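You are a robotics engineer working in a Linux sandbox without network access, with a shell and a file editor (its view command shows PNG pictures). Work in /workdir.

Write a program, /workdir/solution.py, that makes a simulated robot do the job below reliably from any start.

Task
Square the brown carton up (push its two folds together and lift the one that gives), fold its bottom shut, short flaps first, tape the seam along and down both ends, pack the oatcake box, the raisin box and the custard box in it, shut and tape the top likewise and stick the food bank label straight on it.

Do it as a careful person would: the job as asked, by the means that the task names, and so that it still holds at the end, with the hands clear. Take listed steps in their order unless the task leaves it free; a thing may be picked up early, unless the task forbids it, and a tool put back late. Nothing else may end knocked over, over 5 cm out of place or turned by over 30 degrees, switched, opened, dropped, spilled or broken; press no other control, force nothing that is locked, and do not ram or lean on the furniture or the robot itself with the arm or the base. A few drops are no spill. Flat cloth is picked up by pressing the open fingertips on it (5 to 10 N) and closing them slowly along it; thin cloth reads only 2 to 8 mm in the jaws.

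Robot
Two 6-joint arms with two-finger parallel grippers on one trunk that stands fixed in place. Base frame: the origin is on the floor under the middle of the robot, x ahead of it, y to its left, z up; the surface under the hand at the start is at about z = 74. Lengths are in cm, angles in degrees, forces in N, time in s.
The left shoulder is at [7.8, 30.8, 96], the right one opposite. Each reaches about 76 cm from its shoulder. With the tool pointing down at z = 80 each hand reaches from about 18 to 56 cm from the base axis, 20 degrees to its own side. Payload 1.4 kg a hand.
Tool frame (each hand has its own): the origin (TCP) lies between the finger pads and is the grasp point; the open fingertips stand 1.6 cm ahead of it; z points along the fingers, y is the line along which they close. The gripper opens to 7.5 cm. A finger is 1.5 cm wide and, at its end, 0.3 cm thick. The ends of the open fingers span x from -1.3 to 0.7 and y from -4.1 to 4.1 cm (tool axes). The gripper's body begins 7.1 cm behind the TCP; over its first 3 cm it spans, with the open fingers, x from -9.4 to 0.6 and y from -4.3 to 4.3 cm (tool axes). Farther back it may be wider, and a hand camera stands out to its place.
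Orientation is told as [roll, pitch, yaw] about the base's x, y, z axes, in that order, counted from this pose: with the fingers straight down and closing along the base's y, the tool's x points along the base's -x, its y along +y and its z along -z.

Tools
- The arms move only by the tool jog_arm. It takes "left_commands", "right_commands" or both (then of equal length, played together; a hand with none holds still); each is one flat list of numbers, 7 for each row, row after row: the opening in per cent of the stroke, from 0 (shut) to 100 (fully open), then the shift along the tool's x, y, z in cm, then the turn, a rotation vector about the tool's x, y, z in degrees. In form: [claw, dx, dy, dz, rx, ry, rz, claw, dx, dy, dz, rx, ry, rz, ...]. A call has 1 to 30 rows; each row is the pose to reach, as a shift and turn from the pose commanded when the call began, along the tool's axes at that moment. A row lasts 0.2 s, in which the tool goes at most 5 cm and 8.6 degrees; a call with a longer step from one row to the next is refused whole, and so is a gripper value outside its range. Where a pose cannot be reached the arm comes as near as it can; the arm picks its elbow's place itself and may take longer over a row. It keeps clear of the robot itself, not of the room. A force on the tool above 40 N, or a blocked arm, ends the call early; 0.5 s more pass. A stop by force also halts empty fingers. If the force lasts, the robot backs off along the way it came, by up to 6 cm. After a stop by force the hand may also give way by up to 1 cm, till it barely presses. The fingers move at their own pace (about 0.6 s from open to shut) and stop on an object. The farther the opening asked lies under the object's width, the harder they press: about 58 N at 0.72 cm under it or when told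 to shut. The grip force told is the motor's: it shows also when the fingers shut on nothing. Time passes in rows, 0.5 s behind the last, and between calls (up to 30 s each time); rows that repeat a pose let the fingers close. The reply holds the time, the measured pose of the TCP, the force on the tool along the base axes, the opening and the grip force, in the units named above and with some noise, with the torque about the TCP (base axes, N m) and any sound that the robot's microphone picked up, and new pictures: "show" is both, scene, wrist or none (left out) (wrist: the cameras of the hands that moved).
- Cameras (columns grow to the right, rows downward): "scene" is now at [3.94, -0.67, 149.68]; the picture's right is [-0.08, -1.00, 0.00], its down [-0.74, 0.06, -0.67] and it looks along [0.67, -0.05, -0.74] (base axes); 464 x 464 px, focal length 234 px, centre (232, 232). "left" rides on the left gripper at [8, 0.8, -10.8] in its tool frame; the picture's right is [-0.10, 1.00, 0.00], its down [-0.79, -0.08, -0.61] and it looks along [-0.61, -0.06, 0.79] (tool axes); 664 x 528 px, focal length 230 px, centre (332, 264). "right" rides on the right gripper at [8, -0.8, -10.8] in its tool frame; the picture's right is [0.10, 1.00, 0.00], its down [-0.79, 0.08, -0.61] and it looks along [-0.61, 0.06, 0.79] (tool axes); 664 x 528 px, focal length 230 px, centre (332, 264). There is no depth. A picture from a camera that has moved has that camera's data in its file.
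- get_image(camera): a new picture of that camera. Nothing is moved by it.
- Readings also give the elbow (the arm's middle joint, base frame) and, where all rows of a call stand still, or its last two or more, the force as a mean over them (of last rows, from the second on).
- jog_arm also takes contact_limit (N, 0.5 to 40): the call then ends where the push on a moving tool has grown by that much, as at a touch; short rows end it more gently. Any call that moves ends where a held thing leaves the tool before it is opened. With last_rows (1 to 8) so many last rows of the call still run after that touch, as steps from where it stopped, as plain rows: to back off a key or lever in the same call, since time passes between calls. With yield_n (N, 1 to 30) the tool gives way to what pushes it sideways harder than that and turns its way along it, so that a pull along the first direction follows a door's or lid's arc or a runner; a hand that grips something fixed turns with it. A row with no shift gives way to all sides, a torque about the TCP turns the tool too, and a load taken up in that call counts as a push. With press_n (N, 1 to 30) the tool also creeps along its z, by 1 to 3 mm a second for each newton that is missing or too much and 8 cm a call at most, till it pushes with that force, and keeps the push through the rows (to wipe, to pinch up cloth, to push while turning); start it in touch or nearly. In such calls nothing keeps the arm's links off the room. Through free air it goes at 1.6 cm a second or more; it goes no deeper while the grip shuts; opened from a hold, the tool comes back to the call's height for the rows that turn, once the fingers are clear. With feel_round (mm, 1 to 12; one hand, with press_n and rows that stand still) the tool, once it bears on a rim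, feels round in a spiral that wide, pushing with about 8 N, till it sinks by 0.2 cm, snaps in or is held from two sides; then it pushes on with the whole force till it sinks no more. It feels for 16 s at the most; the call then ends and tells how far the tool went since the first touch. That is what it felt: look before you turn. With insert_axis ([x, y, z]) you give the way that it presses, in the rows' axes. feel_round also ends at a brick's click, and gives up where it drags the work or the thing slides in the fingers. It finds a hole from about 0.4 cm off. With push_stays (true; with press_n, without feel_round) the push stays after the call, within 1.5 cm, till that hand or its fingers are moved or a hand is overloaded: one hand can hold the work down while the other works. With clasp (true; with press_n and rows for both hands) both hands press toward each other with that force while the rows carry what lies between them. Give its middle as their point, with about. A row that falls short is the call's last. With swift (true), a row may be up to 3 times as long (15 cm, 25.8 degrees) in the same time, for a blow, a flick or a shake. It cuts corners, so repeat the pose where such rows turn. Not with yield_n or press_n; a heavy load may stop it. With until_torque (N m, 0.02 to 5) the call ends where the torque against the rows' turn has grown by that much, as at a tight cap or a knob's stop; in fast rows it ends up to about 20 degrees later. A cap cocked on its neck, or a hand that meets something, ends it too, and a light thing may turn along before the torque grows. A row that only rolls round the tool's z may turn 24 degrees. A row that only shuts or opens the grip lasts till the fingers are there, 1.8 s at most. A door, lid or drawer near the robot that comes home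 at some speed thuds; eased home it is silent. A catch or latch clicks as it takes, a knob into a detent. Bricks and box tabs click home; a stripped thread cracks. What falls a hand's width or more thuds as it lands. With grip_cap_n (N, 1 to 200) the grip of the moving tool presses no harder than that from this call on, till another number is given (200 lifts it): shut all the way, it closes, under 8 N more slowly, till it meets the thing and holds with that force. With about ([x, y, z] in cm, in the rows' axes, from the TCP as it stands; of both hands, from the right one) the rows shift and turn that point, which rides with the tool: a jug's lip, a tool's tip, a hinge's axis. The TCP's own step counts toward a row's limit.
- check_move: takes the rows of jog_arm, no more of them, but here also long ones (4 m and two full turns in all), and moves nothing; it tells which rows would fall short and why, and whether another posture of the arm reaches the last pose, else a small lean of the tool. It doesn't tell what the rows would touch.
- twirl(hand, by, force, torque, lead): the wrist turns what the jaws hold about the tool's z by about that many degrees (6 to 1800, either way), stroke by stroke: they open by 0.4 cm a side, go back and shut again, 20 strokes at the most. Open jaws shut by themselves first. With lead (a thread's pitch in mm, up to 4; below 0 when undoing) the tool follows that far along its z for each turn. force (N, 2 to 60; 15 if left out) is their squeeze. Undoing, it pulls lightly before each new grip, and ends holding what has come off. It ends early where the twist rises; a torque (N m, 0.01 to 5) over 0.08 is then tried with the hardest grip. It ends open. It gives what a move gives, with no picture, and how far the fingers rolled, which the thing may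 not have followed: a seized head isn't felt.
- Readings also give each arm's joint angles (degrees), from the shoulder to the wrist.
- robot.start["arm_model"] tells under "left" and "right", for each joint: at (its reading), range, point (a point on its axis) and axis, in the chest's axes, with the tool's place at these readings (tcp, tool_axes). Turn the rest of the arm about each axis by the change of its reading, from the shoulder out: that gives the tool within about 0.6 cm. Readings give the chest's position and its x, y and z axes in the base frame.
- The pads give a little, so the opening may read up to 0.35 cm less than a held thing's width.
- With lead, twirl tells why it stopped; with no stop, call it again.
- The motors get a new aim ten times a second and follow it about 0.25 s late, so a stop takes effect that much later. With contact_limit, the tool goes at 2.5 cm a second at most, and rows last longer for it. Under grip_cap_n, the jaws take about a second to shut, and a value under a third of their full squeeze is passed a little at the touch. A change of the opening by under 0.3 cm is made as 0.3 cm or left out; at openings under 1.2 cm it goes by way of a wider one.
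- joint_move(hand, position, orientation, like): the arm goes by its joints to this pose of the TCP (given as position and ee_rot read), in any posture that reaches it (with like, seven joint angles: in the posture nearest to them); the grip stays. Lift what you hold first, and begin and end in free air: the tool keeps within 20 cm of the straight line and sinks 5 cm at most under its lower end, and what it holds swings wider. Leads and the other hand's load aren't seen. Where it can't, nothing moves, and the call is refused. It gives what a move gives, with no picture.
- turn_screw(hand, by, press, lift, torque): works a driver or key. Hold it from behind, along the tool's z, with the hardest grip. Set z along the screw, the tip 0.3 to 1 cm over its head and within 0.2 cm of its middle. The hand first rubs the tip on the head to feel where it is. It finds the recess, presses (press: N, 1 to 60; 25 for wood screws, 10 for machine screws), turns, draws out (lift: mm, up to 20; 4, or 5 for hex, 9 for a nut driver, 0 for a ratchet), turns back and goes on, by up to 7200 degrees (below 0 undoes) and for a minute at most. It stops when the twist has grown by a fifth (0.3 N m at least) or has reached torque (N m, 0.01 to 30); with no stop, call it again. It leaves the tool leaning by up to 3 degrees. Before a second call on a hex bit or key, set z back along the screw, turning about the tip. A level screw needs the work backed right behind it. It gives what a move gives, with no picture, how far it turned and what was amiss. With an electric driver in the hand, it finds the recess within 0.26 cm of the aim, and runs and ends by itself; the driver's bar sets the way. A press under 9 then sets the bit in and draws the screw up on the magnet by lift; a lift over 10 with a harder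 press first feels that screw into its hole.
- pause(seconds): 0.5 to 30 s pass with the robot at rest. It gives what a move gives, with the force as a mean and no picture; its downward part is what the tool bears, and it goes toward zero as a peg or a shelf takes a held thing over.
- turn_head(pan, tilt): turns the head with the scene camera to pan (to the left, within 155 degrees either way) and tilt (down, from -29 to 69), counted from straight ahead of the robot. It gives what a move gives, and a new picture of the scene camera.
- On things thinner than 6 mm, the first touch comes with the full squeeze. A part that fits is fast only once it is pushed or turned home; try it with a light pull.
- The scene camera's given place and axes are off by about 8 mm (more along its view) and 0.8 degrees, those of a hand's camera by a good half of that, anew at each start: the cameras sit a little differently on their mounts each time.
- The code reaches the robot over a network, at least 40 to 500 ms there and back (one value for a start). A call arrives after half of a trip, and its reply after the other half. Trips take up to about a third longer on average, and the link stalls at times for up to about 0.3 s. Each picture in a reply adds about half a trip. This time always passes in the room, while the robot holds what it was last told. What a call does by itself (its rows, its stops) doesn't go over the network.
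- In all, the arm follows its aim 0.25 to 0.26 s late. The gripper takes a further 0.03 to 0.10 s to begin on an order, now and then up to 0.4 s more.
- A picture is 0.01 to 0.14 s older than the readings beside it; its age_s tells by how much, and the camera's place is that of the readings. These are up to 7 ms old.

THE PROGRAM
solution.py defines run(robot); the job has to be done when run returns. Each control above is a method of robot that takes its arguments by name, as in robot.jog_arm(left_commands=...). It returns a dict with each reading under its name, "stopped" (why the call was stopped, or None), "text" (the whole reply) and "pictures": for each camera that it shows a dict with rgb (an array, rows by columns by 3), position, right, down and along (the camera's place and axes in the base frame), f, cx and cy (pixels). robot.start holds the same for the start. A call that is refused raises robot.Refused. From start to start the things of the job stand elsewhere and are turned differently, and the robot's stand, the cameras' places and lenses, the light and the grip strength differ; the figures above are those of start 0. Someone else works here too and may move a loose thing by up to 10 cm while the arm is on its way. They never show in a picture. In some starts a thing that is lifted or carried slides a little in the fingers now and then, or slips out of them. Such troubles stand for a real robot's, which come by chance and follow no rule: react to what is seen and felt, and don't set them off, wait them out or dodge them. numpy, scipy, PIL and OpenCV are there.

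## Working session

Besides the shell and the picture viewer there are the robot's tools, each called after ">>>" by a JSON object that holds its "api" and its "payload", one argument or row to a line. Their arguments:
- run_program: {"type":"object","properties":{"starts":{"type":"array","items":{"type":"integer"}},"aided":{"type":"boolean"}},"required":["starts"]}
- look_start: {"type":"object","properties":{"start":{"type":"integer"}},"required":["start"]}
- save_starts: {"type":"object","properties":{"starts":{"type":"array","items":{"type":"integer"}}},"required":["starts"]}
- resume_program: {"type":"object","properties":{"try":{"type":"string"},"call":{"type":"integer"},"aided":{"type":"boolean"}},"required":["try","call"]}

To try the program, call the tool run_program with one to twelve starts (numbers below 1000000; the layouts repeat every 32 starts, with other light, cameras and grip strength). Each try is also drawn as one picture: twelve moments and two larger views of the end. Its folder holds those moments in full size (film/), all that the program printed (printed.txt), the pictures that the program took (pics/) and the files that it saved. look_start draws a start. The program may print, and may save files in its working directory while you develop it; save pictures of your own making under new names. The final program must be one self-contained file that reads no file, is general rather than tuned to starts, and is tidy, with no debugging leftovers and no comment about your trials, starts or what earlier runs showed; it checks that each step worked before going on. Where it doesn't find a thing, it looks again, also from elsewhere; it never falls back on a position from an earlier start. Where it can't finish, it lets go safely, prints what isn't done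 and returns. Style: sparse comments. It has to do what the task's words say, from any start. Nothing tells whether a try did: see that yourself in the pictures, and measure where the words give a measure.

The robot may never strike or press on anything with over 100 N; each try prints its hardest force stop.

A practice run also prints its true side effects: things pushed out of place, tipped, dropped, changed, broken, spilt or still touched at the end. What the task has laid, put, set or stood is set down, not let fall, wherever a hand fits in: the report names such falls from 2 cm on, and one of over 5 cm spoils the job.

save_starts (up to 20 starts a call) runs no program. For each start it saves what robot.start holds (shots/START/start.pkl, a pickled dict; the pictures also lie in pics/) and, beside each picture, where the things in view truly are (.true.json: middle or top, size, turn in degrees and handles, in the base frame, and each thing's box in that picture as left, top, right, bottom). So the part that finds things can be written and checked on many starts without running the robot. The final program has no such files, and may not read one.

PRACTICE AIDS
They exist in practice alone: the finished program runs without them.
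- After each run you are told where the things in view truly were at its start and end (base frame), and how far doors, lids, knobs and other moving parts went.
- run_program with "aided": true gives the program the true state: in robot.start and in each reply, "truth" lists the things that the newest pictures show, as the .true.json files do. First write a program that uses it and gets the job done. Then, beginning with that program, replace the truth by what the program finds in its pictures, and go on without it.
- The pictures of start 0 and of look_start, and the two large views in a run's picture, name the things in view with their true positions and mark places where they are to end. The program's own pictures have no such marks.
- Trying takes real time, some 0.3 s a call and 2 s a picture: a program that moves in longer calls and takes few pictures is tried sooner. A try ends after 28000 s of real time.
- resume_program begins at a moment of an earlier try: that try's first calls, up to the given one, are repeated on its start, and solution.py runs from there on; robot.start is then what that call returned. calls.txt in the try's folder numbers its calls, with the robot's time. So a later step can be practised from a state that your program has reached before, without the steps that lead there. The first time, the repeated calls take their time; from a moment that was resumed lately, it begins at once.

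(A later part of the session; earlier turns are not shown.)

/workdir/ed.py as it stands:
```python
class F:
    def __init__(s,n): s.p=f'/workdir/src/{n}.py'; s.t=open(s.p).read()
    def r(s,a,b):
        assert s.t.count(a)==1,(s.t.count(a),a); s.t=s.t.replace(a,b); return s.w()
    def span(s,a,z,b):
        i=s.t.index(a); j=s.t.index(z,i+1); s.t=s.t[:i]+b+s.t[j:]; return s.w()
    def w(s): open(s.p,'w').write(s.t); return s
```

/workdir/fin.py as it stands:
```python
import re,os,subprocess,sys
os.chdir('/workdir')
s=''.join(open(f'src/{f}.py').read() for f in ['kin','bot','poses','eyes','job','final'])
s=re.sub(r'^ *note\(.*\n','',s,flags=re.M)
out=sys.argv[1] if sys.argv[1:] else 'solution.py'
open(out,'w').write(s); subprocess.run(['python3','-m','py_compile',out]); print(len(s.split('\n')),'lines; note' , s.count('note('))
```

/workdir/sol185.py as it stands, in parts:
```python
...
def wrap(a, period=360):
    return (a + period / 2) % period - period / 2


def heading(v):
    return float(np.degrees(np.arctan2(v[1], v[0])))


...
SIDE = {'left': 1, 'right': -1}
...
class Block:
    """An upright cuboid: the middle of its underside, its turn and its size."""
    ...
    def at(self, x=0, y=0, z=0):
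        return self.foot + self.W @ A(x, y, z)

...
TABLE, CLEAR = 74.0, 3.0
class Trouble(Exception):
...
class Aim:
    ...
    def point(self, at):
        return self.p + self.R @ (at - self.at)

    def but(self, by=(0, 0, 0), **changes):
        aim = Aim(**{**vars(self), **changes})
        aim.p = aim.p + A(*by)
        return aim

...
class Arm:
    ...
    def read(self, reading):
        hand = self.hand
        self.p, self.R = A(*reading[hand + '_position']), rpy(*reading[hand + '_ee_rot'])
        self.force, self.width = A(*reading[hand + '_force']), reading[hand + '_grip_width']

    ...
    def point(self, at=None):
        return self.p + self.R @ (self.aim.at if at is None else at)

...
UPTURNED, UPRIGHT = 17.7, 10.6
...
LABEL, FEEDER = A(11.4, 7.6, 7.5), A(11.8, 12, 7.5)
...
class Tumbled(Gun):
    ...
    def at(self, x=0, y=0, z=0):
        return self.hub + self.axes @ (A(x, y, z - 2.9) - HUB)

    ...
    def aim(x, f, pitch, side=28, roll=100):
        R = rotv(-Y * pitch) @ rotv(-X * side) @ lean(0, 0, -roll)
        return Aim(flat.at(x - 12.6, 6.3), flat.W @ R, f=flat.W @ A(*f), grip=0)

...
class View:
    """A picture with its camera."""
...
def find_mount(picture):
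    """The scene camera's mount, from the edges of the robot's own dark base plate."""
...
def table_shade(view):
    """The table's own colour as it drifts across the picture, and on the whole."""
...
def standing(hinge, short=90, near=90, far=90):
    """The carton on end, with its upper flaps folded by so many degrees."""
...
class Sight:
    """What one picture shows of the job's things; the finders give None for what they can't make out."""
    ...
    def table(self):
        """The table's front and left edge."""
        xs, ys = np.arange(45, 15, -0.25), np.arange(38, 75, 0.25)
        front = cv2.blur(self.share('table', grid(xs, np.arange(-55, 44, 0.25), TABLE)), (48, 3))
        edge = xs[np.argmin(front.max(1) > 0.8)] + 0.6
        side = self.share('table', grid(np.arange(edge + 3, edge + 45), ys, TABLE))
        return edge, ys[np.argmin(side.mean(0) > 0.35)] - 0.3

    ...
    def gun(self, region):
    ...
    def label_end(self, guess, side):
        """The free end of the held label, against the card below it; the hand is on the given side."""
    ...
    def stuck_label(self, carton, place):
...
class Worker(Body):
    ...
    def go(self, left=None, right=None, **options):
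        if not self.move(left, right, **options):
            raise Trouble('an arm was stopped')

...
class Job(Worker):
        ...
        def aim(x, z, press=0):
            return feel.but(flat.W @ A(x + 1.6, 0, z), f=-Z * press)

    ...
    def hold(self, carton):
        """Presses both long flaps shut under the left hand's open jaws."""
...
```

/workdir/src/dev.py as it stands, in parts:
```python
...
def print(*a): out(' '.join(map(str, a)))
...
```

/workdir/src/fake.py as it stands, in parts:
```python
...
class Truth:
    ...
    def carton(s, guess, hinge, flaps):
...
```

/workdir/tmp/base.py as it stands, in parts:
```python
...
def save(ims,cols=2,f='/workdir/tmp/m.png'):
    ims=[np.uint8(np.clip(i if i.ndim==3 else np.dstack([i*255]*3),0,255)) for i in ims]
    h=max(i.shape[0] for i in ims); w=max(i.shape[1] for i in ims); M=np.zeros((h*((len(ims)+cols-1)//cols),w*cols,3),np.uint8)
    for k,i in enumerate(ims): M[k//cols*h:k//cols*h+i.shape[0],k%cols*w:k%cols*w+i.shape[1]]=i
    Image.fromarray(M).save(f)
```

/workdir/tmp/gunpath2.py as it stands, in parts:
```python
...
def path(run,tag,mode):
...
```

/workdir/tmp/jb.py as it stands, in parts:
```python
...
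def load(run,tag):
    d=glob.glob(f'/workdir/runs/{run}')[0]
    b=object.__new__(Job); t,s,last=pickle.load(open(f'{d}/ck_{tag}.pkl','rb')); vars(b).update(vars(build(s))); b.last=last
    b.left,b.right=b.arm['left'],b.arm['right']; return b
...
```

View /workdir/tmp/m.png

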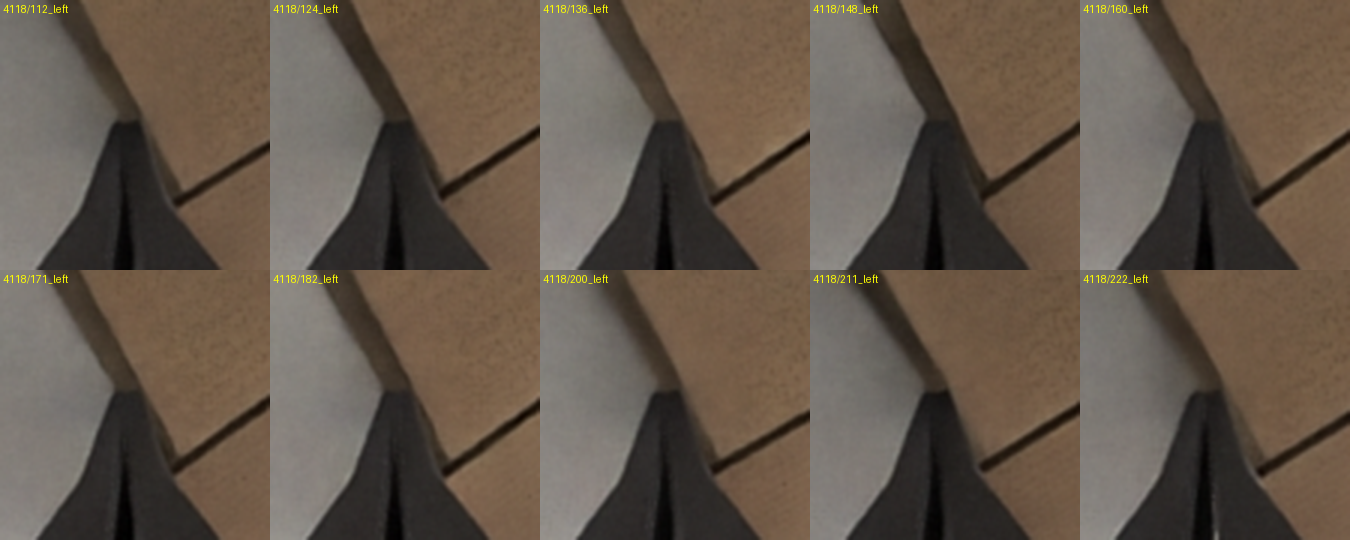

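```bash
cd /workdir && cat > tmp/e.py <<'E'
import sys; sys.path.insert(0,'/workdir')
from ed import F
j=F('job')
j.r('''        bare, x, up = self.left.point()[2], 1.0, 0.45
        for least in (0.2, 0.12, 0.12, 0.12, 0.12):''','''        bare = self.left.point()[2]
        # After a miss the tip comes in lower, keeps going ahead as it presses, and settles for less.
        x, up, ahead, first = (0.7, 0.3, 1, 0.05) if self.missed.count('fold') % 2 else (1, 0.45, 0, 0.2)
        for least in (first, 0.12, 0.12, 0.12, 0.12):''')
j.r("self.go(aim(x, z + 0.35, 11))","self.go(aim(x + ahead, z + 0.35, 11))")
j.r("hold = hold.but(p=self.left.aim.p)","hold = hold.but(p=aim(x + ahead / 2, z + 0.35).p)")
j.r("        raise Trouble('found no hold on the lower layer')","        self.missed.append('fold')\n        raise Trouble('found no hold on the lower layer')")
j.r("            raise Trouble('the fold did not come up')","            self.missed.append('fold')\n            raise Trouble('the fold did not come up')")
E
python3 tmp/e.py; grep -n "missed" src/job.py | cut -c1-150; grep -n "^class Sight" -A12 src/eyes.py | cut -c1-170
cat > tmp/lab.py <<'E'
import sys,glob,os,json,pickle; sys.path.insert(0,'/workdir')
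from sol185 import *
from PIL import Image
def pic(f):
    d=json.load(open(f[:-4]+'.json')); d['rgb']=np.array(Image.open(f).convert('RGB')); return d
out=[]
for d in sorted(sum((glob.glob(f'/workdir/runs/{r}_start*') for r in (169,173,180,184,185)),[])):
    if 'labelled' not in open(d+'/printed.txt').read(): continue
    P=sorted(glob.glob(d+'/pics/*.png'),key=lambda f:int(os.path.basename(f).split('_')[0]))[3:]
    C=[l.split() for l in open(d+'/calls.txt') if l[0].isdigit()]
    N=[int(c[0]) for c in C if c[3] in('get_image','turn_head')]
    mount=find_mount(pic(P[0]))
    def sight(f):
        v=View(pic(f),mount); return Sight(v,table_shade(v)[0])
    e,s_=sight(P[1]).table(); top=Block((e+26,s_-63,TABLE),0,(52,126,5)); F=standing(UPRIGHT)
    k=max(i for i in range(1,len(P)-1) if 'scene' in P[i] and 'scene' not in P[i-1] and 'scene' in P[i+1] and 7<=N[i+1]-N[i]<=16 and i<len(P)-3 and 'scene' in P[i+2])
    hand=P[k-1].split('_')[-1][:-4]; s=SIDE[hand]
    def card(f):
        S=sight(f); return S,S.card(top,S.gun(top),F)
    c0=card(P[k-2])[1]; S,c1=card(P[-1])
    hover=Block(c0.at(-2.5,5*s,UPRIGHT+.2),c0.yaw,LABEL); end=Block(hover.at(0,-5.5*s,3),hover.yaw,LABEL)
    seen=sight(P[k]).label_end(end,s); L=S.stuck_label(c1,Block(c1.at(z=UPRIGHT+.2),c1.yaw,LABEL))
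    if not seen: print(d,'none'); continue
    o=c0.W.T@(seen.foot-end.foot); p=c1.W.T@(L.foot-c1.foot)
    out.append((d.split('/')[-1],P[k],s,c0.yaw,wrap(seen.yaw-c0.yaw,90),o[0],o[1],c1.yaw,wrap(L.yaw-c1.yaw,180),p[0],p[1]))
pickle.dump(out,open('/workdir/tmp/lab.pkl','wb'))
for r in sorted(out,key=lambda r:(r[2],r[8])): print(r[0][-4:],r[2],' '.join(f'{v:.1f}' for v in (r[4],r[5],r[8],r[9])),end=' | ')
E
python3 tmp/lab.py
```

```text
8:        self.packed, self.missed, self.put_down = [], [], None
221:                rated.append((np.abs(grasp) @ (3, 0.5, 2, 0) - room * 25 + self.missed.count((name, grasp)) * 15, room, grasp))
231:        self.missed.append((name, grasp))
238:            raise Trouble(f'missed the {name}')
239:        del self.things[name], self.missed[-1]
382:        x, up, ahead, first = (0.7, 0.3, 1, 0.05) if self.missed.count('fold') % 2 else (1, 0.45, 0, 0.2)
401:        self.missed.append('fold')
427:            self.missed.append('fold')
457:            raise Trouble('missed the flap')
796:            raise Trouble('missed the tape gun')
819:            raise Trouble('missed the tape gun')
1037:        label = Block(label.foot + self.arm[hand].R[:, 2] * 0.8 * (self.missed.count('label') % 3), label.yaw, LABEL)  # deeper after a miss
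1064:            self.missed.append('label')
261:class Sight:
262-    """What one picture shows of the job's things; the finders give None for what they can't make out."""
263-
264-    def __init__(self, view, white, arms=()):
265-        self.view, self.shade = view, view.rgb / np.float32(white)
266-        self.mask = colours(self.shade)
267-        self.seen = np.ones(view.rgb.shape[:2], np.uint8)
268-        for *centre, radius in arms:
269-            depth = (A(*centre) - view.p) @ view.R[:, 2]
270-            if depth > radius:
271-                cv2.circle(self.seen, tuple(map(int, view.pixels(A(*centre)))), int(view.f * (radius + 0.7) / depth + 1), 0, -1)
272-
273-    def area(self, points):
3073 -1 -0.1 1.2 -3.7 3.5 | 4096 -1 -0.4 0.9 -3.5 3.6 | 4105 -1 -4.0 1.1 -3.0 3.9 | 3092 -1 -0.9 0.7 -2.8 3.8 | 4110 -1 -3.9 0.6 -2.8 3.7 | 3096 -1 0.4 0.5 -2.2 4.4 | 3103 -1 4.6 1.2 -2.2 4.2 | 3081 -1 -4.6 0.8 -1.5 3.7 | 3086 -1 -4.6 0.7 -1.5 3.5 | 3098 -1 2.6 0.9 -1.3 4.1 | 4100 -1 4.5 0.4 -1.2 3.6 | 3091 -1 2.9 0.8 -1.0 3.5 | 4115 -1 3.2 0.8 -1.0 3.2 | 4116 -1 -4.6 0.2 -0.8 3.4 | 3076 -1 1.4 0.4 -0.5 3.6 | 3080 -1 0.2 0.3 0.2 3.2 | 3072 -1 0.9 0.8 1.5 2.9 | 4098 -1 -3.0 0.2 1.8 3.1 | 4097 -1 -0.6 0.1 2.0 3.2 | 4113 -1 0.6 0.1 2.0 3.5 | 3089 -1 1.0 -0.4 2.2 3.2 | 4104 -1 -2.4 0.4 2.3 3.4 | 3090 -1 -0.5 -0.2 4.5 2.9 | 4114 -1 -0.6 -0.3 5.5 2.7 | 3084 1 0.8 -0.1 -3.5 3.3 | 3097 1 -1.7 -0.0 -3.3 3.9 | 3078 1 1.7 -0.5 -3.0 3.2 | 3100 1 -0.5 -0.1 -2.0 3.3 | 3082 1 2.0 -0.5 -1.8 3.3 | 3095 1 0.0 0.3 -1.5 3.6 | 4108 1 -1.4 -0.0 -1.5 3.4 | 4118 1 1.1 0.4 -1.2 3.0 | 3074 1 -3.5 -0.0 -1.0 3.7 | 3094 1 -0.9 0.3 -1.0 2.8 | 4119 1 -0.3 0.9 -1.0 3.9 | 4112 1 3.0 0.7 -1.0 4.0 | 4102 1 2.5 1.0 -0.5 3.6 | 4109 1 1.6 0.9 -0.5 3.2 | 3079 1 -0.5 1.2 -0.2 3.4 | 3083 1 2.6 1.1 -0.2 3.8 | 3077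 1 2.7 1.1 0.0 3.6 | 3088 1 -0.3 0.5 0.2 3.8 | 3087 1 -0.0 0.8 0.3 3.4 | 3099 1 1.3 0.6 0.8 3.4 | 3133 1 -1.1 0.4 1.0 2.3 | 4107 1 0.2 0.9 1.0 3.8 | 3117 1 -0.6 1.0 1.2 3.8 | 3085 1 0.3 0.6 1.5 3.3 | 4099 1 3.3 0.7 1.5 3.1 | 4103 1 -0.6 0.5 1.5 3.2 | 3107 1 1.6 0.8 1.5 3.1 | 4106 1 -2.0 0.4 1.5 3.7 | 4101 1 -1.7 0.5 1.8 3.2 | 3093 1 2.9 0.5 2.0 3.2 | 4117 1 3.3 0.3 2.0 3.3 | 3118 1 -0.3 -0.0 2.3 3.1 | 4111 1 -0.9 1.9 7.2 3.3 | 
```

```bash
cd /workdir && cat > tmp/lab2.py <<'E'
import pickle,numpy as np,cv2
from PIL import Image
R=pickle.load(open('/workdir/tmp/lab.pkl','rb'))
D=np.array([r[2:] for r in R]); s,sy,ox,fin=D[:,0],D[:,2],D[:,3],D[:,6]
raw=fin+np.clip(.6*sy,-4,4)
for name,cols in (('none',[s*0+1,s]),('yaw',[s*0+1,s,sy]),('ox',[s*0+1,s,s*ox]),('both',[s*0+1,s,sy,s*ox])):
    M=np.column_stack(cols); c=np.linalg.lstsq(M,raw,rcond=None)[0]; e=raw-M@c; print(name,c.round(2),e.std().round(2),np.abs(e).max().round(1))
print('now',fin.std().round(2))
ims=[np.array(Image.open(r[1]).convert('RGB').crop((185,160,285,250)).resize((330,297),Image.BICUBIC)) for r in R if r[0][-4:] in('4114','4111','4096','3084')]
Image.fromarray(np.hstack(ims)).save('/workdir/tmp/m.png')
E
python3 tmp/lab2.py
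```

```text
none [-0.05  0.44] 2.57 6.3
yaw [-0.08  0.21  0.6 ] 2.2 7.1
ox [-0.06 -1.19  3.2 ] 2.06 4.5
both [-0.1  -1.37  0.58  3.12] 1.61 3.8
now 2.21
```

View /workdir/tmp/m.png

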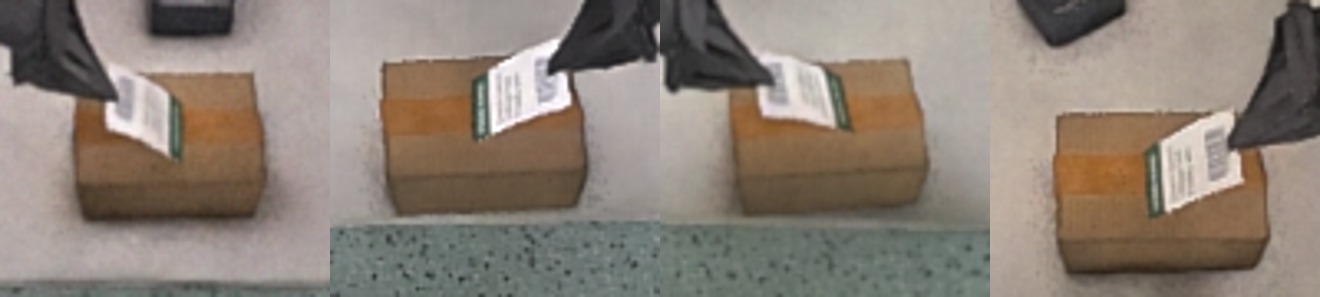

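```bash
cd /workdir && cat > tmp/lab3.py <<'E'
import pickle,numpy as np
R=pickle.load(open('/workdir/tmp/lab.pkl','rb'))
D=np.array([r[2:] for r in R]); s,sy,ox,oy,fin,px=D[:,0],D[:,2],D[:,3],D[:,4],D[:,6],D[:,7]
raw=fin+np.clip(.6*sy,-4,4); one=s*0+1
def fit(n,cols,y):
    M=np.column_stack(cols); c=np.linalg.lstsq(M,y,rcond=None)[0]; e=y-M@c; print(n,c.round(2),e.std().round(2),np.abs(e).max().round(1))
fit('+oy',[one,s,sy,s*ox,oy],raw); fit('+cy',[one,s,sy,s*ox,oy,D[:,1]],raw); print((s*oy).mean(),(s*oy).std())
fit('px0',[one],px); fit('px',[one,ox],px); fit('px2',[one,ox,s*fin],px)
E
python3 tmp/lab3.py
```

```text
+oy [-0.07 -1.47  0.57  3.16 -0.33] 1.59 3.6
+cy [-0.31 -1.48  0.55  3.03 -0.22  0.13] 1.57 3.5
-0.24887584988406128 0.8409867135266503
px0 [3.43] 0.38 1.1
px [3.3  0.26] 0.36 1.1
px2 [3.32 0.21 0.01] 0.35 1.1
```

```bash
cd /workdir && cat > tmp/e.py <<'E'
import sys; sys.path.insert(0,'/workdir')
from ed import F
F('job').r('''        place = Block(carton.at(3.35, 0, UPRIGHT + 0.2), carton.yaw - np.clip(0.6 * wrap(seen.yaw - carton.yaw, 90), -4, 4), LABEL)
''','''        aside = (seen.foot - end.at(0.45)) @ carton.W @ X
        skew = 0.6 * wrap(seen.yaw - carton.yaw, 90) + 0.5 * heading((9.7, s * aside))
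        place = Block(carton.at(3.35, 0, UPRIGHT + 0.2), carton.yaw - np.clip(skew, -6, 6), LABEL)
''')
E
python3 tmp/e.py && python3 fin.py && cp -r src src_bak189 && diff sol185.py solution.py | grep -c '^[<>]'
```

```text
2192 lines; note 0
16
```

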